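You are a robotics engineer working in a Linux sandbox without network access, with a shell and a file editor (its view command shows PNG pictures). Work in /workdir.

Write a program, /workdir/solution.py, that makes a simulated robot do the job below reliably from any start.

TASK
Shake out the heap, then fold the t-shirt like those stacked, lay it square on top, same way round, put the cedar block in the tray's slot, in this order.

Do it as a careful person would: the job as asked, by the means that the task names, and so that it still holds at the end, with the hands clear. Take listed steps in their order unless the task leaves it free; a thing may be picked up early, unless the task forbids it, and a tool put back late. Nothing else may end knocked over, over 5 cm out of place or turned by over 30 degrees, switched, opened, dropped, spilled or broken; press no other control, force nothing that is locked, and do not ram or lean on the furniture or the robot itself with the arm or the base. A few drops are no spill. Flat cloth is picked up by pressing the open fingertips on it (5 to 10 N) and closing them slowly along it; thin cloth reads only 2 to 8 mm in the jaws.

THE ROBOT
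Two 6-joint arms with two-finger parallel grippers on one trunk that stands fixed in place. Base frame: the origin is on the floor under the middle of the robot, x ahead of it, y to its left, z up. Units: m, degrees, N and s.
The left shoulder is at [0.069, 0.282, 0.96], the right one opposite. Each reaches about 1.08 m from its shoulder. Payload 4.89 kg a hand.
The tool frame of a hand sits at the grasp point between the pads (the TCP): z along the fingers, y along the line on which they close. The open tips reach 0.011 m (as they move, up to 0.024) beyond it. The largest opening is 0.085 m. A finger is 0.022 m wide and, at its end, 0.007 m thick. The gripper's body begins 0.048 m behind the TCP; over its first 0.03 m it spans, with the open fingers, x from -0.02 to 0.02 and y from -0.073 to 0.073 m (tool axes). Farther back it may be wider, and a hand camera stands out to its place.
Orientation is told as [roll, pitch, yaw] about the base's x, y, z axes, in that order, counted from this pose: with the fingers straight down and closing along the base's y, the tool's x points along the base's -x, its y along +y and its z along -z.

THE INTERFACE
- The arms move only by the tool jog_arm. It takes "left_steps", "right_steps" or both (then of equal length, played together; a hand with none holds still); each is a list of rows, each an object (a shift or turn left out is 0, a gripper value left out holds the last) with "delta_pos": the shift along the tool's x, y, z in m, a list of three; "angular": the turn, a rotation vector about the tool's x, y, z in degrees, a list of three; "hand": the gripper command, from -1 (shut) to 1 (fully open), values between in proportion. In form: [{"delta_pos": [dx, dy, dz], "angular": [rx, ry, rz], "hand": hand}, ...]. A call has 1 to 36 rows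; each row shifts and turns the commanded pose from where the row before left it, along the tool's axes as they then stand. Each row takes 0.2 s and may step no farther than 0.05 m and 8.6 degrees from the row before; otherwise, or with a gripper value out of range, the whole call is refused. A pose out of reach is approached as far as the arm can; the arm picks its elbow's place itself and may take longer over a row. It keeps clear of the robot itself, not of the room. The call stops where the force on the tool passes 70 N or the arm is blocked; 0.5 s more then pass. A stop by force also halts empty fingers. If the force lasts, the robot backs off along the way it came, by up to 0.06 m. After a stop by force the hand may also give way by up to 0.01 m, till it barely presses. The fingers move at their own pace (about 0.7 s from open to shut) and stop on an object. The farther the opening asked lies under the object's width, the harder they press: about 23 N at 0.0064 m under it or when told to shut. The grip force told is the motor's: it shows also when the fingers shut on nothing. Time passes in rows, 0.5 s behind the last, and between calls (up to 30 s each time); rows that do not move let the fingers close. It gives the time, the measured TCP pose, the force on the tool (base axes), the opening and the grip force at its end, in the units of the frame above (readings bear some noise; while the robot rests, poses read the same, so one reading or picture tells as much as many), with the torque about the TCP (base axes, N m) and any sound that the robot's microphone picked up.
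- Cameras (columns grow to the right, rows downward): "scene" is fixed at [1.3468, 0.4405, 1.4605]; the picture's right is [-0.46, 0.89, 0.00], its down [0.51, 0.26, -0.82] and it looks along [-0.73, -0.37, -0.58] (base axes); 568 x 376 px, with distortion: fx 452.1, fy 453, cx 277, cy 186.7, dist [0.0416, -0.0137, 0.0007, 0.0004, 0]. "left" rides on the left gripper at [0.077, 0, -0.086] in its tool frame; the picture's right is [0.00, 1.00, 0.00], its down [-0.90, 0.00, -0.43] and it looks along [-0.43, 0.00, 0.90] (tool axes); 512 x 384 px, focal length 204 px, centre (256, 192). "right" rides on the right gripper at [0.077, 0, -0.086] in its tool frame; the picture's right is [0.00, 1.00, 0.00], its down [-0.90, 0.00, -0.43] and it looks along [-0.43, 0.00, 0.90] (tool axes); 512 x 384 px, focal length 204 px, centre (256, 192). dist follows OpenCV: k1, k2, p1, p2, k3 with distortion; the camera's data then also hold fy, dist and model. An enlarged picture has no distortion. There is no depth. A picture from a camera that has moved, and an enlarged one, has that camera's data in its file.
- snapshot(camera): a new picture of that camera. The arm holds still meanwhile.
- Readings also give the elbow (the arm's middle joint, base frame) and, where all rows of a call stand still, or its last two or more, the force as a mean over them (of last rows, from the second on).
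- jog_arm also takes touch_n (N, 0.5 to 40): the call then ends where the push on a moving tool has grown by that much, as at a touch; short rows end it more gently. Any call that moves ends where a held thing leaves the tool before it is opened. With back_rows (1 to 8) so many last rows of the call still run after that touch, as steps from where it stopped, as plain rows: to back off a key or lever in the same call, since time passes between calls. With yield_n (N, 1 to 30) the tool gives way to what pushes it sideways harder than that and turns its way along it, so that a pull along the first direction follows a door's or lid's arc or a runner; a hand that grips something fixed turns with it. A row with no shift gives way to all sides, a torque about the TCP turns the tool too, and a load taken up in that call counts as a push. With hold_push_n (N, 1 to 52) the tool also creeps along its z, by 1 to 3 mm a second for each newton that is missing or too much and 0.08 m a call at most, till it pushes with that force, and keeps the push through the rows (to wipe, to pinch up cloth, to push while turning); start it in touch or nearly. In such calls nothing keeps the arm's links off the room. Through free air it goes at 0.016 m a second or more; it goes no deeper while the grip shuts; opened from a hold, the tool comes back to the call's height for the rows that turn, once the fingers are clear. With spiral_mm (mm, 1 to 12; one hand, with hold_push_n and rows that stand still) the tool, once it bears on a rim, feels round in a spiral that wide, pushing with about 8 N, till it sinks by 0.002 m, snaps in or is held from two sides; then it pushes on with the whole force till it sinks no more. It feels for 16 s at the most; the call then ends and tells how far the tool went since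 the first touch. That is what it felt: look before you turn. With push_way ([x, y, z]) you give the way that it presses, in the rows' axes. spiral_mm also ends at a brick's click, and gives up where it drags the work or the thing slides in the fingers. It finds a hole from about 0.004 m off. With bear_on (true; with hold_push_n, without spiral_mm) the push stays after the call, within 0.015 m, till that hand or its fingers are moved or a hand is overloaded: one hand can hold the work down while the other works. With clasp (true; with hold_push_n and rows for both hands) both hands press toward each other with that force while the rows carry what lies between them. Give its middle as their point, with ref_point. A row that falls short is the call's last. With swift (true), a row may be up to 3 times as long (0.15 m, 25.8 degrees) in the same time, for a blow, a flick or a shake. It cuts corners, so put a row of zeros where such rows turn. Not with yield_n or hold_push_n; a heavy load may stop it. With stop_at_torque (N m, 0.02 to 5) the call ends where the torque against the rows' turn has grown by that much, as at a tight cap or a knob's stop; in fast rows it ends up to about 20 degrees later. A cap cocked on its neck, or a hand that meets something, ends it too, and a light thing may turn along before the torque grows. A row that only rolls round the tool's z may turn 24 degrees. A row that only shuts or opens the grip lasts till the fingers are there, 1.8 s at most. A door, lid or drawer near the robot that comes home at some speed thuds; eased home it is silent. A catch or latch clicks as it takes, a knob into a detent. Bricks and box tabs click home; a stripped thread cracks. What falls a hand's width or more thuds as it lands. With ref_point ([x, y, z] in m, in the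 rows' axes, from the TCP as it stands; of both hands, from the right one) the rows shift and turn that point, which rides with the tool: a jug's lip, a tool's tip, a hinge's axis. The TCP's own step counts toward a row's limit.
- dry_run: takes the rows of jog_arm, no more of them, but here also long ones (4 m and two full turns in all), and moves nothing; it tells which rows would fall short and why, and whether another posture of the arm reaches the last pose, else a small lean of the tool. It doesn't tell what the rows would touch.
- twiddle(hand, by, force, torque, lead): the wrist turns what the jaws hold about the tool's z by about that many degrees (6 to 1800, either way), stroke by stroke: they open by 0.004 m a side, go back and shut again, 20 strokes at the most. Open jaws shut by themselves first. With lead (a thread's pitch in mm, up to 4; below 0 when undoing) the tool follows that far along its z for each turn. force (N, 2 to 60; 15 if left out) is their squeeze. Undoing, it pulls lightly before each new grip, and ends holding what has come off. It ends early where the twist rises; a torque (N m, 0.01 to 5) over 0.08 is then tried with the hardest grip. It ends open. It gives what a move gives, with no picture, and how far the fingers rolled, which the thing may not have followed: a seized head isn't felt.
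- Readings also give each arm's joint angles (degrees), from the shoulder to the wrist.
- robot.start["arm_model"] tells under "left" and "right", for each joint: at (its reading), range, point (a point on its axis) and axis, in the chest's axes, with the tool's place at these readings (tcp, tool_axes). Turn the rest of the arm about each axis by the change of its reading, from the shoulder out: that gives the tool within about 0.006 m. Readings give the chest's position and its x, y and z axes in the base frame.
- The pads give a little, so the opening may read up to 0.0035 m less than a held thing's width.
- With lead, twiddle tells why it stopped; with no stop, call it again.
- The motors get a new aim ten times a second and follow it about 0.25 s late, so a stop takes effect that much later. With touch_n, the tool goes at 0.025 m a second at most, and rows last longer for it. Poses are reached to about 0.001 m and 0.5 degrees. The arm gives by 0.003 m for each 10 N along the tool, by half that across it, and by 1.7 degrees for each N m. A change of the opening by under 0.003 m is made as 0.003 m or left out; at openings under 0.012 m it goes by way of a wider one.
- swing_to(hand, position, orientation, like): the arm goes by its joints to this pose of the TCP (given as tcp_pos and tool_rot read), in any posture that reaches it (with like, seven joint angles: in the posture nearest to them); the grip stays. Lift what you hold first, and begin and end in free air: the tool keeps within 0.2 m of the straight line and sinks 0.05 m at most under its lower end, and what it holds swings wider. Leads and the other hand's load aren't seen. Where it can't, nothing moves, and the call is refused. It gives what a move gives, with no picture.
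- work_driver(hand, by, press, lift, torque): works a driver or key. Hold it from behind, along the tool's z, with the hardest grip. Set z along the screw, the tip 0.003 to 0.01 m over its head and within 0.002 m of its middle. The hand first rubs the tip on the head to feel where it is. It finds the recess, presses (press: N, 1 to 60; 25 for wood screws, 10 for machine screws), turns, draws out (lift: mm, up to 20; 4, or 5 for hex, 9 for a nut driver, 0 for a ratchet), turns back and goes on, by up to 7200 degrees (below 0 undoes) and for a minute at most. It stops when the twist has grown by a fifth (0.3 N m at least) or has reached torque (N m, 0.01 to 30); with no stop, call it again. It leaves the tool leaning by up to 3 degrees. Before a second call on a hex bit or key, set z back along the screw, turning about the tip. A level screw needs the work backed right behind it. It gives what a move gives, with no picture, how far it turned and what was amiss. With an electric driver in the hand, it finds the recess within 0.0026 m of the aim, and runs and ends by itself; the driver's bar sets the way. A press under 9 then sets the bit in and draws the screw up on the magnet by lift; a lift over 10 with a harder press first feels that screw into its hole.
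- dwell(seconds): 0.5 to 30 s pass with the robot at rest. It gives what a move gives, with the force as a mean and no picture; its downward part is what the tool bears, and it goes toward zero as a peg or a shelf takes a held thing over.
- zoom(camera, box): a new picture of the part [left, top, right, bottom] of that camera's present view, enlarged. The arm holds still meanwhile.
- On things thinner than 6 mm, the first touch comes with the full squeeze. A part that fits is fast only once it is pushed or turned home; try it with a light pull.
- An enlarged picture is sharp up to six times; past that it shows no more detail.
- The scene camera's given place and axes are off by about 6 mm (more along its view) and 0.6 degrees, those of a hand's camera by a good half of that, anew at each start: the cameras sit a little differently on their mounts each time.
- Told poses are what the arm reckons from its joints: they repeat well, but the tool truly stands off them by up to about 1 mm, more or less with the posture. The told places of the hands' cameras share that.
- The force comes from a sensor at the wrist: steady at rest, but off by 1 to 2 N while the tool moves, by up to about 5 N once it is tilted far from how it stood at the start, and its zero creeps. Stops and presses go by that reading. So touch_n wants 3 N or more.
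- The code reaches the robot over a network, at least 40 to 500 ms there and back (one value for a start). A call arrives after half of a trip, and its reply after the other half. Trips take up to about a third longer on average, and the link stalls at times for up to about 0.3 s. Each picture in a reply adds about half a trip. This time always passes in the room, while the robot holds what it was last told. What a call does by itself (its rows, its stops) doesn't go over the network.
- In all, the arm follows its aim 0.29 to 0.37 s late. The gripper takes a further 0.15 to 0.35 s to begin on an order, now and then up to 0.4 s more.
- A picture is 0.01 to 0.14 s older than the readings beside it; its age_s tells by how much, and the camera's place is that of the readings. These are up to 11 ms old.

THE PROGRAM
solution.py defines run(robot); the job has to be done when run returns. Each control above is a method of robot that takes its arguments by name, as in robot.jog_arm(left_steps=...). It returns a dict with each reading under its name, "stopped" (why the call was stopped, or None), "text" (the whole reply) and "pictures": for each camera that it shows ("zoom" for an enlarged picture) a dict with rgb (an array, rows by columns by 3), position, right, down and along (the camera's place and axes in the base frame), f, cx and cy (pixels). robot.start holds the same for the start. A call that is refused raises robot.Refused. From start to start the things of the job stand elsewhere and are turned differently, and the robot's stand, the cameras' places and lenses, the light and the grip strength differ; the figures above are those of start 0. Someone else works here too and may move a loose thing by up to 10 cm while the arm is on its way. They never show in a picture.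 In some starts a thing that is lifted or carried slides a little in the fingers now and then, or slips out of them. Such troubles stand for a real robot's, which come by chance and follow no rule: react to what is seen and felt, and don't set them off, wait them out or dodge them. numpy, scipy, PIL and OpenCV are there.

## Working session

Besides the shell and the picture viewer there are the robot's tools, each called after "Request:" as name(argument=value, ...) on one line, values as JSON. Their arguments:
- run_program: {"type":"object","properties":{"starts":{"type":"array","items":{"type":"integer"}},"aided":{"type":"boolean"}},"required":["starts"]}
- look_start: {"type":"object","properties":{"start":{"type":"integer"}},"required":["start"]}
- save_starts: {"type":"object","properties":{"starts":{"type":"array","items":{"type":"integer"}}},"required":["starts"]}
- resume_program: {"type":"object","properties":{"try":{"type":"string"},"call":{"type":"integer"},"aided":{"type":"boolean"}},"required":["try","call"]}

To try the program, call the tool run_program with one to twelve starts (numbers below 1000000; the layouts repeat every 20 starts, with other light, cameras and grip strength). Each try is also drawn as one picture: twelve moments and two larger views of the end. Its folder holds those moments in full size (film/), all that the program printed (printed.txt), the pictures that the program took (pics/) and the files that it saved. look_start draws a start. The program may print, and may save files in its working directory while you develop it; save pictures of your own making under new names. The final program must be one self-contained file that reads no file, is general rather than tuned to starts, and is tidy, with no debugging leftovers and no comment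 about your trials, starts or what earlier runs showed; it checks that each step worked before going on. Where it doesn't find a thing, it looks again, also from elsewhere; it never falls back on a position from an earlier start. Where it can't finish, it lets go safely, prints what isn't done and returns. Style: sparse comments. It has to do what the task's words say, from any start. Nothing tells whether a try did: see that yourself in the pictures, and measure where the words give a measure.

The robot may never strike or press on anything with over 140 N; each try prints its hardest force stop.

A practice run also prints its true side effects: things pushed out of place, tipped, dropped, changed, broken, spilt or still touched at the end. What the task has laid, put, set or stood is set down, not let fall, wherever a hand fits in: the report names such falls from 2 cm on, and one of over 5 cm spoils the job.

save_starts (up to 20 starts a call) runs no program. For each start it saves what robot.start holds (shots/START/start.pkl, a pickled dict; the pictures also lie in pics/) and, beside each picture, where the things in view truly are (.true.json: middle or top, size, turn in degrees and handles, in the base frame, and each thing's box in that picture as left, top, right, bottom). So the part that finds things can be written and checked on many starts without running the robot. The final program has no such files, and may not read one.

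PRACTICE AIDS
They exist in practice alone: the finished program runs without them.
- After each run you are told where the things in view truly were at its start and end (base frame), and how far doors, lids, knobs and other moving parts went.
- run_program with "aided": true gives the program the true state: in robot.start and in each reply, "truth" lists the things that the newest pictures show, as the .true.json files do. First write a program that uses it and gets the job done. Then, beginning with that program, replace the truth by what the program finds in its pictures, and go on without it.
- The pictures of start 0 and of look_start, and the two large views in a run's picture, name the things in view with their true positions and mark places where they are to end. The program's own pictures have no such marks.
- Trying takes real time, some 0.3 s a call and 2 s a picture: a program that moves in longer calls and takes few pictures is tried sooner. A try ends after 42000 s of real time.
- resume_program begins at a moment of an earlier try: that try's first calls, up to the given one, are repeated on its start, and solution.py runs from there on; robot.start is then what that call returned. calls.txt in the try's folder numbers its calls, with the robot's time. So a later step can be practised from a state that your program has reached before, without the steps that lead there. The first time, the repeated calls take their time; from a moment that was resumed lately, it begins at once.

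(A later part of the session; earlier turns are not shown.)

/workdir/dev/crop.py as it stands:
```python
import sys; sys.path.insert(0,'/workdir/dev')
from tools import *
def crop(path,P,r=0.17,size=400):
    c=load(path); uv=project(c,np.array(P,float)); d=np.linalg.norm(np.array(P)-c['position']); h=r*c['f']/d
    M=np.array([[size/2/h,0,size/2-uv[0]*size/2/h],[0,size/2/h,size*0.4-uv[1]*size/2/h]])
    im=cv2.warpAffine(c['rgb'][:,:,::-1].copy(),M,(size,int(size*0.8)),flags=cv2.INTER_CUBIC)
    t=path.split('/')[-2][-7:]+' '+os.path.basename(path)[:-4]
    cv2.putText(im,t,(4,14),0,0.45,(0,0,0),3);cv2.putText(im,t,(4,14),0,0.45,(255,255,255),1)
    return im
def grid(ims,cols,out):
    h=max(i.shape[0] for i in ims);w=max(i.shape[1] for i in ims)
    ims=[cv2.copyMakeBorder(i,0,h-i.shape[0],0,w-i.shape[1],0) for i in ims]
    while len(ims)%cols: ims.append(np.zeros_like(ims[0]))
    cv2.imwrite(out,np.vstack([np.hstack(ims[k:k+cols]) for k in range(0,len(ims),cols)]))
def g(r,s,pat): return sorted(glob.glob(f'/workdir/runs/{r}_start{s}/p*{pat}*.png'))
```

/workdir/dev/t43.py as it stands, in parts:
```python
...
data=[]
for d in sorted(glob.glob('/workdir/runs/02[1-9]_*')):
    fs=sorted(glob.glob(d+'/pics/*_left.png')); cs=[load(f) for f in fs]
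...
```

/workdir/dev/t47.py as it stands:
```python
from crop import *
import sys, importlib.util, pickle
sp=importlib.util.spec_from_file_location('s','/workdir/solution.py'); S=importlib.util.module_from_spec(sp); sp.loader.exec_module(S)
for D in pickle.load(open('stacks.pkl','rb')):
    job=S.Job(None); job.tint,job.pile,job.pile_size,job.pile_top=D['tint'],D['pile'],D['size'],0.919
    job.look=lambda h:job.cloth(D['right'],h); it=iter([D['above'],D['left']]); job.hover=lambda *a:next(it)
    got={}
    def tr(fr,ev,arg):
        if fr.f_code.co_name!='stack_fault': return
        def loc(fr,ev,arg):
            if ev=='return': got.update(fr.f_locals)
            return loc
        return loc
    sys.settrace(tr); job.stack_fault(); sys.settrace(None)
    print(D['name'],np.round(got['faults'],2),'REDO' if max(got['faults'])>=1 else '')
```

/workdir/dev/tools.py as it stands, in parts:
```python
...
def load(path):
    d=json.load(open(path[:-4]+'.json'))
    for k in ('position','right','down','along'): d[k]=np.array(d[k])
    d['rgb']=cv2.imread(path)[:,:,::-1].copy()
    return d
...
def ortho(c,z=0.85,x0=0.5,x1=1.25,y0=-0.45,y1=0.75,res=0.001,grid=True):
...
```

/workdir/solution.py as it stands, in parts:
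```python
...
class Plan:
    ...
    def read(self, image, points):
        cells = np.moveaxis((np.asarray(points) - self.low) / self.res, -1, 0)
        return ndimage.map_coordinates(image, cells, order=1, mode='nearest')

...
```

Request:
run_program(starts=[6001,6103,6205,6308,6410,6514,6616,6718,6813,6911,7015,7100])

```text
start 6001: the program ran to its end; ended at 273 s after 120 calls; force stops 0; side effects: none; picture: runs/028_start6001/film.png
truly, at the start (base frame, m): yellow t-shirt middle [0.819, 0.076, 0.887], its own corners (two of the hem, then the upper outer ends) [[0.752, 0.043, 0.854], [0.821, 0.041, 0.852], [0.883, 0.003, 0.855], [0.784, 0.165, 0.855]], the middle of its top edge [0.882, 0.12, 0.859], 18% lying open; cedar block middle [0.704, -0.244, 0.86], turned -66.0 degrees; tray's slot top [0.773, 0.376, 0.858], turned -83.0 degrees; folded green t-shirt middle [0.754, 0.526, 0.909], turned -83.0 degrees; folded white t-shirt middle [0.754, 0.534, 0.888], turned -82.0 degrees; wooden tray middle [0.759, 0.484, 0.859], turned -83.0 degrees; folded blue t-shirt middle [0.75, 0.527, 0.868], turned -84.0 degrees
truly, at the end (base frame, m): yellow t-shirt middle [0.727, 0.519, 0.933], its own corners (two of the hem, then the upper outer ends) [[0.816, 0.552, 0.928], [0.815, 0.491, 0.933], [0.739, 0.5, 0.926], [0.721, 0.565, 0.931]], the middle of its top edge [0.827, 0.531, 0.924], 27% lying open; cedar block middle [0.766, 0.371, 0.868], turned -82.0 degrees; tray's slot top [0.771, 0.372, 0.858], turned -82.0 degrees; eyelet press lever middle [1.045, -0.23, 1.149], turned to -0.0 degrees (shut 0.0, open 50.0)
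truly, parts that move: eyelet press lever turns from 0 (shut) to 50 (open) degrees: -0 at the start, -0 to -0 on the way, -0 at the end; work table third drawer slides from 0 (shut) to 296 (open) mm: 0 at the start, 0 to 0 on the way, 0 at the end; work table second drawer slides from 0 (shut) to 296 (open) mm: 0 at the start, 0 to 0 on the way, 0 at the end; eyelet press ram slides from 0 (shut) to 22 (open) mm: -0 at the start, -0 to -0 on the way, -0 at the end; label printer power switch turns from -7 (shut) to 7 (open) degrees: -7 at the start, -7 to -7 on the way, -7 at the end; label printer lid turns from 0 (shut) to 100 (open) degrees: -0 at the start, -0 to -0 on the way, -0 at the end; heat press heat dial turns from 0 (shut) to 180 (open) degrees: 0 at the start, 0 to 0 on the way, 0 at the end
The t-shirt is on the pile and the cedar block in the slot.

start 6103: the program ran to its end; ended at 845 s after 353 calls; force stops 0; side effects: none; picture: runs/028_start6103/film.png
truly, at the start (base frame, m): yellow t-shirt middle [0.821, 0.065, 0.887], its own corners (two of the hem, then the upper outer ends) [[0.888, 0.097, 0.854], [0.819, 0.099, 0.852], [0.757, 0.137, 0.855], [0.856, -0.025, 0.855]], the middle of its top edge [0.758, 0.02, 0.859], 18% lying open; cedar block middle [0.72, -0.248, 0.86], turned -103.0 degrees; tray's slot top [0.742, 0.384, 0.858], turned -98.0 degrees
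truly, at the end (base frame, m): yellow t-shirt middle [0.747, 0.534, 0.932], its own corners (two of the hem, then the upper outer ends) [[0.858, 0.577, 0.933], [0.831, 0.469, 0.926], [0.768, 0.517, 0.934], [0.754, 0.52, 0.937]], the middle of its top edge [0.841, 0.524, 0.924], 28% lying open; cedar block middle [0.738, 0.388, 0.868], turned -98.0 degrees; tray's slot top [0.74, 0.388, 0.858], turned -97.0 degrees; eyelet press lever middle [1.045, -0.23, 1.149], turned to -0.0 degrees (shut 0.0, open 50.0)
truly, parts that move: eyelet press lever turns from 0 (shut) to 50 (open) degrees: -0 at the start, -0 to -0 on the way, -0 at the end; work table second drawer slides from 0 (shut) to 296 (open) mm: 0 at the start, 0 to 0 on the way, 0 at the end; work table third drawer slides from 0 (shut) to 296 (open) mm: 0 at the start, 0 to 0 on the way, 0 at the end; eyelet press ram slides from 0 (shut) to 22 (open) mm: -0 at the start, -0 to -0 on the way, -0 at the end; label printer power switch turns from -7 (shut) to 7 (open) degrees: -7 at the start, -7 to -7 on the way, -7 at the end; label printer lid turns from 0 (shut) to 100 (open) degrees: -0 at the start, -0 to -0 on the way, -0 at the end; heat press heat dial turns from 0 (shut) to 180 (open) degrees: 0 at the start, 0 to 0 on the way, 0 at the end
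Starting over with the t-shirt: it does not lie neatly on the pile
Starting over with the t-shirt: it does not lie neatly on the pile
The t-shirt is on the pile and the cedar block in the slot.

start 6205: the program ran to its end; ended at 254 s after 132 calls; force stops 0; side effects: none; picture: runs/028_start6205/film.png
truly, at the start (base frame, m): yellow t-shirt middle [0.821, 0.065, 0.887], its own corners (two of the hem, then the upper outer ends) [[0.888, 0.097, 0.854], [0.819, 0.099, 0.852], [0.757, 0.137, 0.855], [0.856, -0.025, 0.855]], the middle of its top edge [0.758, 0.02, 0.859], 18% lying open; cedar block middle [0.703, -0.238, 0.86], turned -89.0 degrees; tray's slot top [0.752, 0.385, 0.858], turned -87.0 degrees; folded green t-shirt middle [0.743, 0.536, 0.909], turned -86.0 degrees; wooden tray middle [0.745, 0.494, 0.859], turned -87.0 degrees; folded white t-shirt middle [0.744, 0.544, 0.888], turned -85.0 degrees; folded blue t-shirt middle [0.739, 0.535, 0.868], turned -88.0 degrees
truly, at the end (base frame, m): yellow t-shirt middle [0.733, 0.54, 0.932], its own corners (two of the hem, then the upper outer ends) [[0.816, 0.586, 0.925], [0.82, 0.498, 0.931], [0.776, 0.554, 0.927], [0.731, 0.584, 0.934]], the middle of its top edge [0.839, 0.54, 0.921], 29% lying open; cedar block middle [0.751, 0.388, 0.868], turned -87.0 degrees; tray's slot top [0.751, 0.387, 0.858], turned -87.0 degrees; eyelet press lever middle [1.045, -0.23, 1.149], turned to -0.0 degrees (shut 0.0, open 50.0)
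truly, parts that move: eyelet press lever turns from 0 (shut) to 50 (open) degrees: -0 at the start, -0 to -0 on the way, -0 at the end; work table second drawer slides from 0 (shut) to 296 (open) mm: 0 at the start, 0 to 0 on the way, 0 at the end; work table third drawer slides from 0 (shut) to 296 (open) mm: 0 at the start, 0 to 0 on the way, 0 at the end; eyelet press ram slides from 0 (shut) to 22 (open) mm: -0 at the start, -0 to -0 on the way, -0 at the end; label printer power switch turns from -7 (shut) to 7 (open) degrees: -7 at the start, -7 to -7 on the way, -7 at the end; label printer lid turns from 0 (shut) to 100 (open) degrees: -0 at the start, -0 to -0 on the way, -0 at the end; heat press heat dial turns from 0 (shut) to 180 (open) degrees: 0 at the start, 0 to 0 on the way, 0 at the end
The t-shirt is on the pile and the cedar block in the slot.

start 6308: the program ran to its end; ended at 231 s after 117 calls; force stops 0; side effects: none; picture: runs/028_start6308/film.png
truly, at the start (base frame, m): yellow t-shirt middle [0.819, 0.076, 0.887], its own corners (two of the hem, then the upper outer ends) [[0.752, 0.043, 0.854], [0.821, 0.041, 0.852], [0.883, 0.003, 0.855], [0.784, 0.165, 0.855]], the middle of its top edge [0.882, 0.12, 0.859], 18% lying open; cedar block middle [0.71, -0.234, 0.86], turned -75.0 degrees; tray's slot top [0.758, 0.366, 0.858], turned -96.0 degrees
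truly, at the end (base frame, m): yellow t-shirt middle [0.768, 0.51, 0.932], its own corners (two of the hem, then the upper outer ends) [[0.862, 0.561, 0.92], [0.844, 0.43, 0.925], [0.759, 0.469, 0.926], [0.802, 0.489, 0.929]], the middle of its top edge [0.867, 0.498, 0.921], 29% lying open; cedar block middle [0.755, 0.361, 0.868], turned -97.0 degrees; tray's slot top [0.757, 0.362, 0.858], turned -97.0 degrees; eyelet press lever middle [1.045, -0.23, 1.149], turned to -0.0 degrees (shut 0.0, open 50.0)
truly, parts that move: eyelet press lever turns from 0 (shut) to 50 (open) degrees: -0 at the start, -0 to -0 on the way, -0 at the end; work table third drawer slides from 0 (shut) to 296 (open) mm: 0 at the start, 0 to 0 on the way, 0 at the end; work table second drawer slides from 0 (shut) to 296 (open) mm: 0 at the start, 0 to 0 on the way, 0 at the end; eyelet press ram slides from 0 (shut) to 22 (open) mm: -0 at the start, -0 to -0 on the way, -0 at the end; label printer power switch turns from -7 (shut) to 7 (open) degrees: -7 at the start, -7 to -7 on the way, -7 at the end; label printer lid turns from 0 (shut) to 100 (open) degrees: -0 at the start, -0 to -0 on the way, -0 at the end; heat press heat dial turns from 0 (shut) to 180 (open) degrees: 0 at the start, 0 to 0 on the way, 0 at the end
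The t-shirt is on the pile and the cedar block in the slot.

start 6410: the program ran to its end; ended at 229 s after 120 calls; force stops 0; side effects: none; picture: runs/028_start6410/film.png
truly, at the start (base frame, m): yellow t-shirt middle [0.819, 0.076, 0.887], its own corners (two of the hem, then the upper outer ends) [[0.752, 0.043, 0.854], [0.821, 0.041, 0.852], [0.883, 0.003, 0.855], [0.784, 0.165, 0.855]], the middle of its top edge [0.882, 0.12, 0.859], 18% lying open; cedar block middle [0.734, -0.266, 0.86], turned -91.0 degrees; tray's slot top [0.74, 0.387, 0.858], turned -94.0 degrees
truly, at the end (base frame, m): yellow t-shirt middle [0.746, 0.538, 0.932], its own corners (two of the hem, then the upper outer ends) [[0.839, 0.577, 0.927], [0.83, 0.483, 0.931], [0.76, 0.485, 0.929], [0.741, 0.561, 0.932]], the middle of its top edge [0.847, 0.526, 0.92], 28% lying open; cedar block middle [0.738, 0.389, 0.868], turned -95.0 degrees; tray's slot top [0.74, 0.387, 0.858], turned -95.0 degrees; eyelet press lever middle [1.045, -0.23, 1.149], turned to -0.0 degrees (shut 0.0, open 50.0)
truly, parts that move: eyelet press lever turns from 0 (shut) to 50 (open) degrees: -0 at the start, -0 to -0 on the way, -0 at the end; work table second drawer slides from 0 (shut) to 296 (open) mm: 0 at the start, 0 to 0 on the way, 0 at the end; work table third drawer slides from 0 (shut) to 296 (open) mm: 0 at the start, 0 to 0 on the way, 0 at the end; eyelet press ram slides from 0 (shut) to 22 (open) mm: -0 at the start, -0 to -0 on the way, -0 at the end; label printer power switch turns from -7 (shut) to 7 (open) degrees: -7 at the start, -7 to -7 on the way, -7 at the end; label printer lid turns from 0 (shut) to 100 (open) degrees: -0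 at the start, -0 to -0 on the way, -0 at the end; heat press heat dial turns from 0 (shut) to 180 (open) degrees: 0 at the start, 0 to 0 on the way, 0 at the end
The t-shirt is on the pile and the cedar block in the slot.

start 6514: the program ran to its end; ended at 561 s after 210 calls; force stops 0; side effects: none; picture: runs/028_start6514/film.png
truly, at the start (base frame, m): yellow t-shirt middle [0.819, 0.076, 0.887], its own corners (two of the hem, then the upper outer ends) [[0.752, 0.043, 0.854], [0.821, 0.041, 0.852], [0.883, 0.003, 0.855], [0.784, 0.165, 0.855]], the middle of its top edge [0.882, 0.12, 0.859], 18% lying open; cedar block middle [0.728, -0.24, 0.86], turned -85.0 degrees; tray's slot top [0.744, 0.393, 0.858], turned -90.0 degrees
truly, at the end (base frame, m): yellow t-shirt middle [0.72, 0.54, 0.933], its own corners (two of the hem, then the upper outer ends) [[0.825, 0.592, 0.926], [0.811, 0.517, 0.93], [0.716, 0.476, 0.935], [0.705, 0.582, 0.929]], the middle of its top edge [0.82, 0.54, 0.928], 27% lying open; cedar block middle [0.732, 0.393, 0.868], turned -90.0 degrees; tray's slot top [0.729, 0.393, 0.858], turned -90.0 degrees; eyelet press lever middle [1.045, -0.23, 1.149], turned to -0.0 degrees (shut 0.0, open 50.0)
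truly, parts that move: eyelet press lever turns from 0 (shut) to 50 (open) degrees: -0 at the start, -0 to -0 on the way, -0 at the end; work table third drawer slides from 0 (shut) to 296 (open) mm: 0 at the start, 0 to 0 on the way, 0 at the end; work table second drawer slides from 0 (shut) to 296 (open) mm: 0 at the start, 0 to 0 on the way, 0 at the end; eyelet press ram slides from 0 (shut) to 22 (open) mm: -0 at the start, -0 to -0 on the way, -0 at the end; label printer power switch turns from -7 (shut) to 7 (open) degrees: -7 at the start, -7 to -7 on the way, -7 at the end; heat press heat dial turns from 0 (shut) to 180 (open) degrees: 0 at the start, 0 to 0 on the way, 0 at the end; label printer lid turns from 0 (shut) to 100 (open) degrees: -0 at the start, -0 to -0 on the way, -0 at the end
Spreading the t-shirt again: the right hand has lost the cloth
The t-shirt is on the pile and the cedar block in the slot.

start 6616: the program ran to its end; ended at 350 s after 154 calls; force stops 0; side effects: none; picture: runs/028_start6616/film.png
truly, at the start (base frame, m): yellow t-shirt middle [0.819, 0.076, 0.887], its own corners (two of the hem, then the upper outer ends) [[0.752, 0.043, 0.854], [0.821, 0.041, 0.852], [0.883, 0.003, 0.855], [0.784, 0.165, 0.855]], the middle of its top edge [0.882, 0.12, 0.859], 18% lying open; cedar block middle [0.734, -0.243, 0.86], turned -100.0 degrees; tray's slot top [0.764, 0.37, 0.858], turned -98.0 degrees; folded green t-shirt middle [0.784, 0.519, 0.909], turned -97.0 degrees; wooden tray middle [0.778, 0.478, 0.859], turned -98.0 degrees; folded white t-shirt middle [0.785, 0.524, 0.888], turned -96.0 degrees; folded blue t-shirt middle [0.779, 0.518, 0.868], turned -99.0 degrees; work table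 second drawer middle [0.775, 0.395, 0.704], slid to 0.0 (shut 0.0, open 0.296)
truly, at the end (base frame, m): yellow t-shirt middle [0.762, 0.52, 0.933], its own corners (two of the hem, then the upper outer ends) [[0.852, 0.545, 0.936], [0.843, 0.501, 0.937], [0.789, 0.527, 0.929], [0.784, 0.583, 0.93]], the middle of its top edge [0.86, 0.503, 0.928], 28% lying open; cedar block middle [0.759, 0.367, 0.868], turned -98.0 degrees; tray's slot top [0.766, 0.366, 0.858], turned -98.0 degrees; eyelet press lever middle [1.045, -0.23, 1.149], turned to -0.0 degrees (shut 0.0, open 50.0)
truly, parts that move: work table second drawer slides from 0 (shut) to 296 (open) mm: 0 at the start, 0 to 0 on the way, 0 at the end; eyelet press lever turns from 0 (shut) to 50 (open) degrees: -0 at the start, -0 to -0 on the way, -0 at the end; work table third drawer slides from 0 (shut) to 296 (open) mm: 0 at the start, 0 to 0 on the way, 0 at the end; eyelet press ram slides from 0 (shut) to 22 (open) mm: -0 at the start, -0 to -0 on the way, -0 at the end; label printer power switch turns from -7 (shut) to 7 (open) degrees: -7 at the start, -7 to -7 on the way, -7 at the end; heat press heat dial turns from 0 (shut) to 180 (open) degrees: 0 at the start, 0 to 0 on the way, 0 at the end; label printer lid turns from 0 (shut) to 100 (open) degrees: -0 at the start, -0 to -0 on the way, -0 at the end
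The t-shirt is on the pile and the cedar block in the slot.

start 6718: the program ran to its end; ended at 273 s after 139 calls; force stops 0; side effects: none; picture: runs/028_start6718/film.png
truly, at the start (base frame, m): yellow t-shirt middle [0.821, 0.065, 0.887], its own corners (two of the hem, then the upper outer ends) [[0.888, 0.097, 0.854], [0.819, 0.099, 0.852], [0.757, 0.137, 0.855], [0.856, -0.025, 0.855]], the middle of its top edge [0.758, 0.02, 0.859], 18% lying open; cedar block middle [0.73, -0.24, 0.86], turned -64.0 degrees; tray's slot top [0.749, 0.369, 0.858], turned -94.0 degrees
truly, at the end (base frame, m): yellow t-shirt middle [0.75, 0.519, 0.932], its own corners (two of the hem, then the upper outer ends) [[0.849, 0.574, 0.922], [0.825, 0.463, 0.933], [0.796, 0.5, 0.927], [0.763, 0.529, 0.931]], the middle of its top edge [0.855, 0.514, 0.919], 30% lying open; cedar block middle [0.748, 0.366, 0.868], turned -93.0 degrees; tray's slot top [0.747, 0.367, 0.858], turned -93.0 degrees; eyelet press lever middle [1.045, -0.23, 1.149], turned to -0.0 degrees (shut 0.0, open 50.0)
truly, parts that move: eyelet press lever turns from 0 (shut) to 50 (open) degrees: -0 at the start, -0 to -0 on the way, -0 at the end; work table second drawer slides from 0 (shut) to 296 (open) mm: 0 at the start, 0 to 0 on the way, 0 at the end; work table third drawer slides from 0 (shut) to 296 (open) mm: 0 at the start, 0 to 0 on the way, 0 at the end; eyelet press ram slides from 0 (shut) to 22 (open) mm: -0 at the start, -0 to -0 on the way, -0 at the end; label printer power switch turns from -7 (shut) to 7 (open) degrees: -7 at the start, -7 to -7 on the way, -7 at the end; parcel scale tare button slides from 0 (shut) to 2 (open) mm: -0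 at the start, -0 to -0 on the way, -0 at the end; label printer lid turns from 0 (shut) to 100 (open) degrees: -0 at the start, -0 to -0 on the way, -0 at the end; heat press heat dial turns from 0 (shut) to 180 (open) degrees: 0 at the start, 0 to 0 on the way, 0 at the end
The t-shirt is on the pile and the cedar block in the slot.

start 6813: the program ran to its end; ended at 277 s after 149 calls; force stops 0; side effects: none; picture: runs/028_start6813/film.png
truly, at the start (base frame, m): yellow t-shirt middle [0.821, 0.065, 0.887], its own corners (two of the hem, then the upper outer ends) [[0.888, 0.097, 0.854], [0.819, 0.099, 0.852], [0.757, 0.137, 0.855], [0.856, -0.025, 0.855]], the middle of its top edge [0.758, 0.02, 0.859], 18% lying open; cedar block middle [0.713, -0.249, 0.86], turned -88.0 degrees; tray's slot top [0.76, 0.393, 0.858], turned -89.0 degrees
truly, at the end (base frame, m): yellow t-shirt middle [0.749, 0.543, 0.931], its own corners (two of the hem, then the upper outer ends) [[0.846, 0.62, 0.923], [0.859, 0.487, 0.929], [0.76, 0.575, 0.924], [0.763, 0.504, 0.932]], the middle of its top edge [0.845, 0.538, 0.929], 29% lying open; cedar block middle [0.759, 0.392, 0.868], turned -89.0 degrees; tray's slot top [0.757, 0.395, 0.858], turned -89.0 degrees; eyelet press lever middle [1.045, -0.23, 1.149], turned to -0.0 degrees (shut 0.0, open 50.0)
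truly, parts that move: eyelet press lever turns from 0 (shut) to 50 (open) degrees: -0 at the start, -0 to -0 on the way, -0 at the end; work table second drawer slides from 0 (shut) to 296 (open) mm: 0 at the start, 0 to 0 on the way, 0 at the end; work table third drawer slides from 0 (shut) to 296 (open) mm: 0 at the start, 0 to 0 on the way, 0 at the end; eyelet press ram slides from 0 (shut) to 22 (open) mm: -0 at the start, -0 to -0 on the way, -0 at the end; label printer power switch turns from -7 (shut) to 7 (open) degrees: -7 at the start, -7 to -7 on the way, -7 at the end; parcel scale tare button slides from 0 (shut) to 2 (open) mm: -0 at the start, -0 to -0 on the way, -0 at the end; label printer lid turns from 0 (shut) to 100 (open) degrees: -0 at the start, -0 to -0 on the way, -0 at the end; heat press heat dial turns from 0 (shut) to 180 (open) degrees: 0 at the start, 0 to 0 on the way, 0 at the end
The t-shirt is on the pile and the cedar block in the slot.

start 6911: the program ran to its end; ended at 595 s after 259 calls; force stops 0; side effects: none; picture: runs/028_start6911/film.png
truly, at the start (base frame, m): yellow t-shirt middle [0.821, 0.065, 0.887], its own corners (two of the hem, then the upper outer ends) [[0.888, 0.097, 0.854], [0.819, 0.099, 0.852], [0.757, 0.137, 0.855], [0.856, -0.025, 0.855]], the middle of its top edge [0.758, 0.02, 0.859], 18% lying open; cedar block middle [0.715, -0.269, 0.86], turned -93.0 degrees; tray's slot top [0.767, 0.356, 0.858], turned -87.0 degrees; folded green t-shirt middle [0.759, 0.507, 0.909], turned -87.0 degrees; folded white t-shirt middle [0.76, 0.514, 0.888], turned -86.0 degrees; wooden tray middle [0.761, 0.465, 0.859], turned -87.0 degrees; folded blue t-shirt middle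 [0.755, 0.506, 0.868], turned -88.0 degrees; work table second drawer middle [0.775, 0.395, 0.704], slid to 0.0 (shut 0.0, open 0.296)
truly, at the end (base frame, m): yellow t-shirt middle [0.747, 0.504, 0.933], its own corners (two of the hem, then the upper outer ends) [[0.816, 0.578, 0.925], [0.815, 0.466, 0.924], [0.787, 0.527, 0.923], [0.769, 0.566, 0.931]], the middle of its top edge [0.849, 0.496, 0.918], 30% lying open; cedar block middle [0.764, 0.356, 0.868], turned -86.0 degrees; tray's slot top [0.761, 0.355, 0.858], turned -86.0 degrees; eyelet press lever middle [1.045, -0.23, 1.149], turned to -0.0 degrees (shut 0.0, open 50.0)
truly, parts that move: work table second drawer slides from 0 (shut) to 296 (open) mm: 0 at the start, 0 to 0 on the way, 0 at the end; eyelet press lever turns from 0 (shut) to 50 (open) degrees: -0 at the start, -0 to -0 on the way, -0 at the end; work table third drawer slides from 0 (shut) to 296 (open) mm: 0 at the start, 0 to 0 on the way, 0 at the end; eyelet press ram slides from 0 (shut) to 22 (open) mm: -0 at the start, -0 to -0 on the way, -0 at the end; label printer power switch turns from -7 (shut) to 7 (open) degrees: -7 at the start, -7 to -7 on the way, -7 at the end; heat press heat dial turns from 0 (shut) to 180 (open) degrees: 0 at the start, 0 to 0 on the way, 0 at the end; label printer lid turns from 0 (shut) to 100 (open) degrees: -0 at the start, -0 to -0 on the way, -0 at the end
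Starting over with the t-shirt: it does not lie neatly on the pile
Spreading the t-shirt again: a hand got no good hold of the cloth
The t-shirt is on the pile and the cedar block in the slot.

start 7015: the program ran to its end; ended at 228 s after 124 calls; force stops 0; side effects: none; picture: runs/028_start7015/film.png
truly, at the start (base frame, m): yellow t-shirt middle [0.819, 0.076, 0.887], its own corners (two of the hem, then the upper outer ends) [[0.752, 0.043, 0.854], [0.821, 0.041, 0.852], [0.883, 0.003, 0.855], [0.784, 0.165, 0.855]], the middle of its top edge [0.882, 0.12, 0.859], 18% lying open; cedar block middle [0.699, -0.245, 0.86], turned -86.0 degrees; tray's slot top [0.754, 0.391, 0.858], turned -99.0 degrees
truly, at the end (base frame, m): yellow t-shirt middle [0.759, 0.545, 0.933], its own corners (two of the hem, then the upper outer ends) [[0.858, 0.587, 0.926], [0.853, 0.49, 0.927], [0.743, 0.503, 0.936], [0.755, 0.567, 0.931]], the middle of its top edge [0.856, 0.531, 0.925], 27% lying open; cedar block middle [0.751, 0.391, 0.868], turned -98.0 degrees; tray's slot top [0.754, 0.39, 0.858], turned -98.0 degrees; eyelet press lever middle [1.045, -0.23, 1.149], turned to -0.0 degrees (shut 0.0, open 50.0)
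truly, parts that move: eyelet press lever turns from 0 (shut) to 50 (open) degrees: -0 at the start, -0 to -0 on the way, -0 at the end; work table second drawer slides from 0 (shut) to 296 (open) mm: 0 at the start, 0 to 0 on the way, 0 at the end; work table third drawer slides from 0 (shut) to 296 (open) mm: 0 at the start, 0 to 0 on the way, 0 at the end; eyelet press ram slides from 0 (shut) to 22 (open) mm: -0 at the start, -0 to -0 on the way, -0 at the end; label printer power switch turns from -7 (shut) to 7 (open) degrees: -7 at the start, -7 to -7 on the way, -7 at the end; label printer lid turns from 0 (shut) to 100 (open) degrees: -0 at the start, -0 to -0 on the way, -0 at the end; heat press heat dial turns from 0 (shut) to 180 (open) degrees: 0 at the start, 0 to 0 on the way, 0 at the end
The t-shirt is on the pile and the cedar block in the slot.

start 7100: the program ran to its end; ended at 300 s after 148 calls; force stops 0; side effects: none; picture: runs/028_start7100/film.png
truly, at the start (base frame, m): yellow t-shirt middle [0.821, 0.065, 0.887], its own corners (two of the hem, then the upper outer ends) [[0.888, 0.097, 0.854], [0.819, 0.099, 0.852], [0.757, 0.137, 0.855], [0.856, -0.025, 0.855]], the middle of its top edge [0.758, 0.02, 0.859], 18% lying open; cedar block middle [0.726, -0.266, 0.86], turned -108.0 degrees; tray's slot top [0.772, 0.398, 0.858], turned -94.0 degrees; folded green t-shirt middle [0.782, 0.549, 0.909], turned -93.0 degrees; wooden tray middle [0.779, 0.507, 0.859], turned -94.0 degrees; folded white t-shirt middle [0.784, 0.554, 0.888], turned -92.0 degrees; folded blue t-shirt middle [0.778, 0.548, 0.868], turned -95.0 degrees
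truly, at the end (base frame, m): yellow t-shirt middle [0.764, 0.547, 0.933], its own corners (two of the hem, then the upper outer ends) [[0.856, 0.58, 0.926], [0.855, 0.479, 0.924], [0.782, 0.502, 0.927], [0.794, 0.562, 0.926]], the middle of its top edge [0.861, 0.558, 0.922], 28% lying open; cedar block middle [0.765, 0.394, 0.868], turned -94.0 degrees; tray's slot top [0.771, 0.395, 0.858], turned -94.0 degrees; eyelet press lever middle [1.045, -0.23, 1.149], turned to -0.0 degrees (shut 0.0, open 50.0)
truly, parts that move: eyelet press lever turns from 0 (shut) to 50 (open) degrees: -0 at the start, -0 to -0 on the way, -0 at the end; work table second drawer slides from 0 (shut) to 296 (open) mm: 0 at the start, 0 to 0 on the way, 0 at the end; work table third drawer slides from 0 (shut) to 296 (open) mm: 0 at the start, 0 to 0 on the way, 0 at the end; eyelet press ram slides from 0 (shut) to 22 (open) mm: -0 at the start, -0 to -0 on the way, -0 at the end; label printer power switch turns from -7 (shut) to 7 (open) degrees: -7 at the start, -7 to -7 on the way, -7 at the end; label printer lid turns from 0 (shut) to 100 (open) degrees: -0 at the start, -0 to -0 on the way, -0 at the end; heat press heat dial turns from 0 (shut) to 180 (open) degrees: 0 at the start, 0 to 0 on the way, 0 at the end
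Gripping again: a hand got no good hold of the cloth
Gripping again: a hand got no good hold of the cloth
Spreading the t-shirt again: a hand got no good hold of the cloth
The t-shirt is on the pile and the cedar block in the slot.
```

```bash
cd /workdir; cmp solution.py dev/solution_027.py && echo same; cd dev && python3 v9.py $(for s in 6001 6103 6205 6308 6410 6514 6616 6718 6813 6911 7015 7100; do echo 028:$s; done); sed -i 's/02\[1-9\]_/028_/' t43.py; cp stacks.pkl stacks_old.pkl; python3 t43.py; python3 t47.py
```

```text
same
6001 pile [185. 168.] shirt [189. 168.] edges near/right/far/left mm [-13.  -1.  -9.   1.] turn -3.0 stick out 7
6103 pile [183. 167.] shirt [189. 181.] edges near/right/far/left mm [-6. -7. -1.  5.] turn 0.0 stick out 6
6205 pile [184. 168.] shirt [196. 184.] edges near/right/far/left mm [-6. -8.  6.  8.] turn 5.0 stick out 7
6308 pile [183. 167.] shirt [192. 183.] edges near/right/far/left mm [-5. -8.  4.  6.] turn -3.0 stick out 7
6410 pile [182. 165.] shirt [189. 175.] edges near/right/far/left mm [-3. -4.  5.  4.] turn 1.0 stick out 4
6514 pile [178. 163.] shirt [187. 166.] edges near/right/far/left mm [-4. -4.  5. -0.] turn 1.5 stick out 5
6616 pile [181. 165.] shirt [184. 179.] edges near/right/far/left mm [-16.  -7. -13.   6.] turn 1.0 stick out 4
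6718 pile [185. 169.] shirt [197. 186.] edges near/right/far/left mm [-2. -7.  9.  9.] turn 0.5 stick out 5
6813 pile [182. 166.] shirt [186. 186.] edges near/right/far/left mm [  0. -10.   6.  10.] turn 5.5 stick out 7
6911 pile [180. 165.] shirt [189. 183.] edges near/right/far/left mm [  0. -11.  11.   6.] turn -2.0 stick out 8
7015 pile [182. 165.] shirt [185. 170.] edges near/right/far/left mm [-9.  6. -5. 11.] turn 4.5 stick out 5
7100 pile [183. 167.] shirt [187. 187.] edges near/right/far/left mm [-12.  -5.  -7.  13.] turn 0.5 stick out 8
15 ['028:6001', '028:6103', '028:6103', '028:6103', '028:6205', '028:6308', '028:6410', '028:6514', '028:6616', '028:6718', '028:6813', '028:6911', '028:6911', '028:7015', '028:7100']
028:6001 [ 0.77  0.65 -0.18  0.46  0.38  0.46  0.47 -0.19] 
028:6103 [0.1  0.08 0.72 0.69 0.36 1.03 0.97 0.47] REDO
028:6103 [0.43 0.55 1.2  0.7  0.63 0.62 0.64 0.67] REDO
028:6103 [0.44 0.53 0.1  0.52 0.33 0.19 0.57 0.14] 
028:6205 [0.2  0.33 0.35 0.71 0.06 0.33 0.85 0.15] 
028:6308 [0.25 0.36 0.22 0.45 0.5  0.47 0.64 0.27] 
028:6410 [ 0.25  0.49 -0.06  0.37  0.56  0.28  0.71  0.1 ] 
028:6514 [0.43 0.56 0.08 0.57 0.21 0.   0.53 0.22] 
028:6616 [0.91 0.61 0.04 0.41 0.36 0.66 0.7  0.05] 
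028:6718 [0.24 0.31 0.24 0.47 0.55 0.11 0.58 0.15] 
028:6813 [0.4  0.6  0.5  0.77 0.4  0.67 0.64 0.66] 
028:6911 [0.28 0.34 0.6  0.61 0.74 1.33 0.76 0.43] REDO
028:6911 [0.32 0.33 0.62 0.65 0.98 0.85 0.64 0.41] 
028:7015 [ 0.63  0.59 -0.03  0.69  0.31  0.18  0.64  0.32] 
028:7100 [0.73 0.56 0.54 0.7  0.55 1.   0.76 0.22] REDO
```

View /workdir/dev/a.png

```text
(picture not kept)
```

```bash
cd /workdir/dev; python3 - <<'E'
from crop import *
import pickle
data=pickle.load(open('stacks.pkl','rb'))
last={D['name']:D for D in data}
ims=[]
for s in ('6001','7100','6103','6911'):
    D=last['028:'+s]; m=D['pile'][0]
    for key,z in (('before',0.912),('above',0.931),('left',0.92),('right',0.92)):
        im=ortho(D[key],z,m[0]-0.15,m[0]+0.15,m[1]-0.16,m[1]+0.16,0.00095,False)
        cv2.putText(im,s+' '+key,(4,16),0,0.55,(255,0,0),2); ims.append(im)
grid(ims,4,'a.png')
E
```

```text
(no output)
```

View /workdir/dev/a.png

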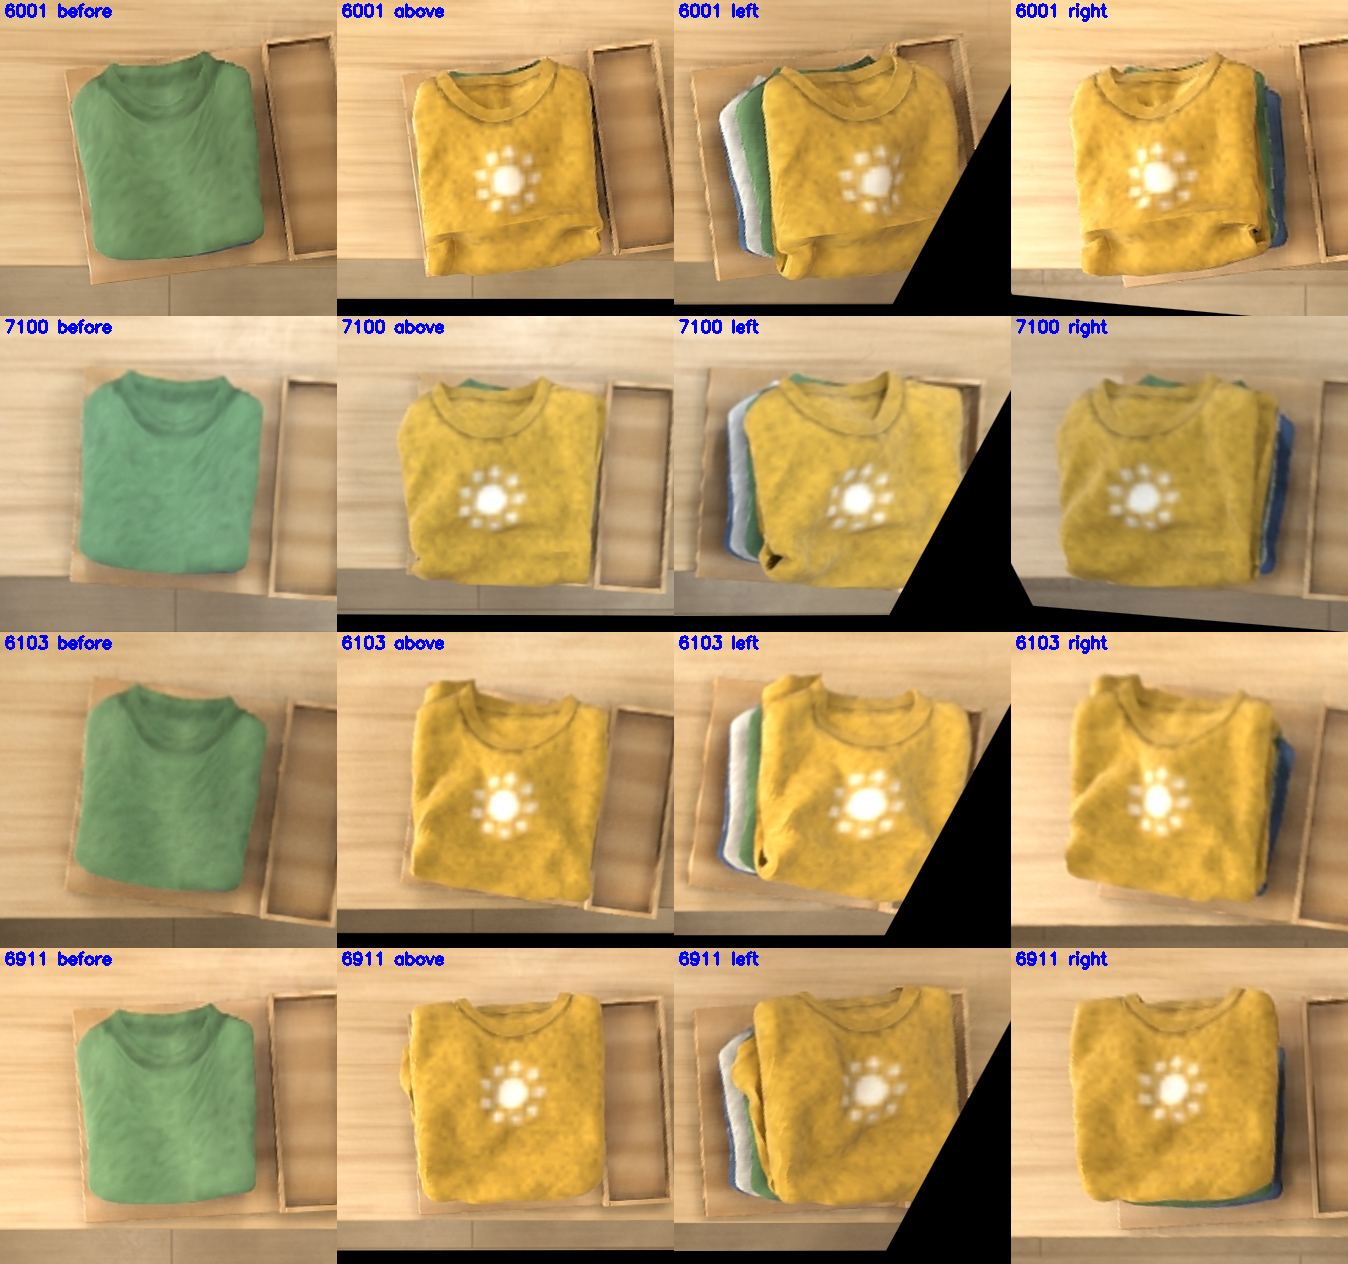

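View /workdir/runs/028_start6001/film.png

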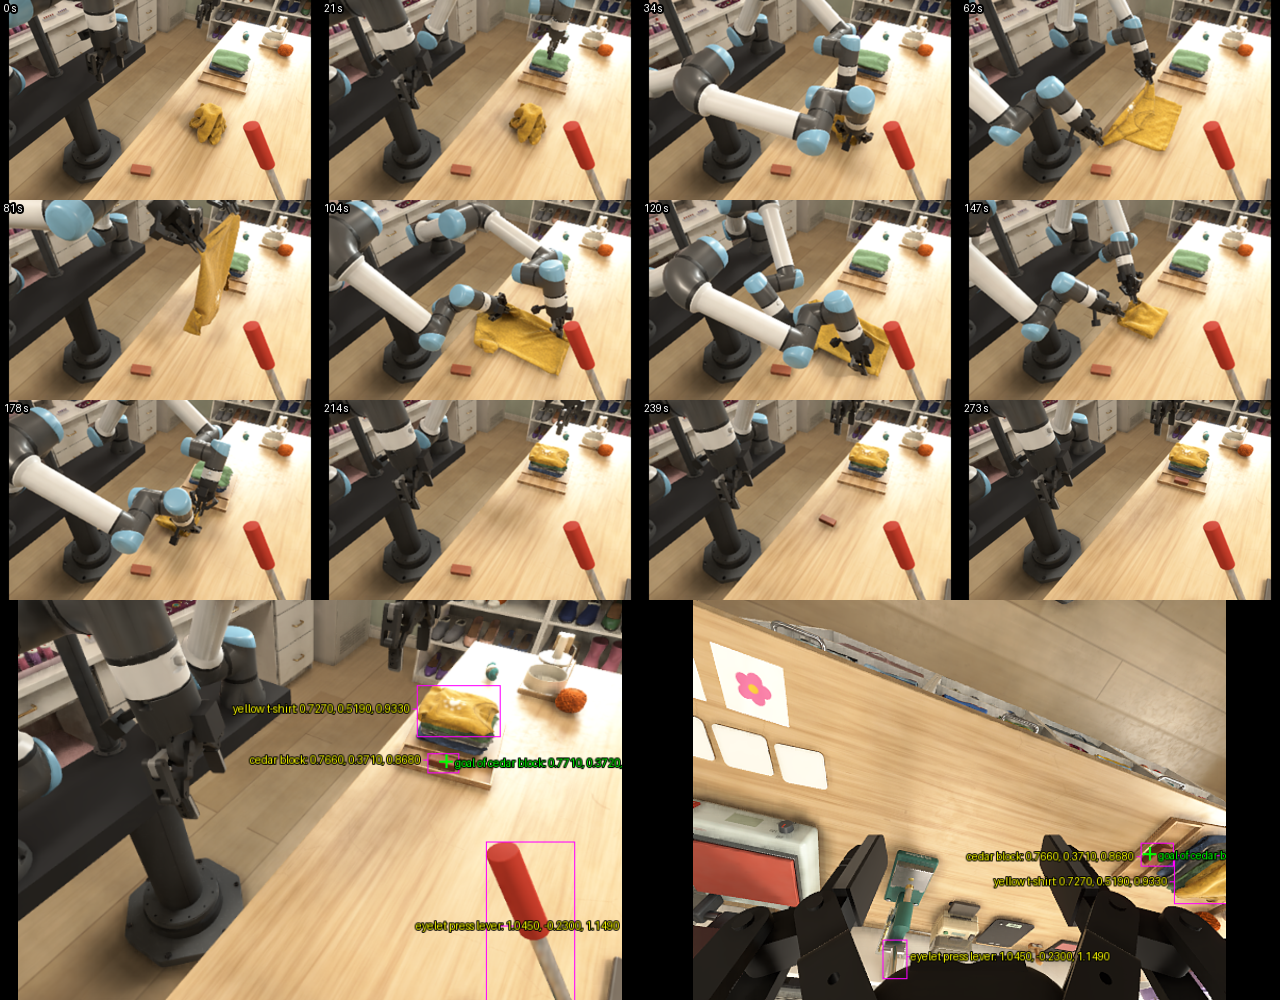

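```bash
cd /workdir; cmp solution.py runs/028_start7100/solution.py && echo "identical to the tested file"; python3 -c "import ast;ast.parse(open('solution.py').read());print('parses')"; grep -n -E "^(import|from) " solution.py; grep -n -E "open\(|pickle|DevBot|\.log\(|imwrite|truth" solution.py | grep -v np.log; grep -n "#" solution.py
```

```text
identical to the tested file
parses
2:import itertools
3:import math
5:import cv2
6:import numpy as np
7:from scipy import ndimage
8:from scipy.spatial.transform import Rotation
177:            # A half turn goes the way round that the wrist allows.
295:        # In glaring light the table's red runs over, and then its green; such levels are only lower bounds.
640:    # Looking
741:    # Taking hold of cloth
830:    # Shaking out
997:    # Folding
1096:    # Stacking
1197:        # Seen from aside, what hangs down the pile seems to stick out.
1242:    # The block
```

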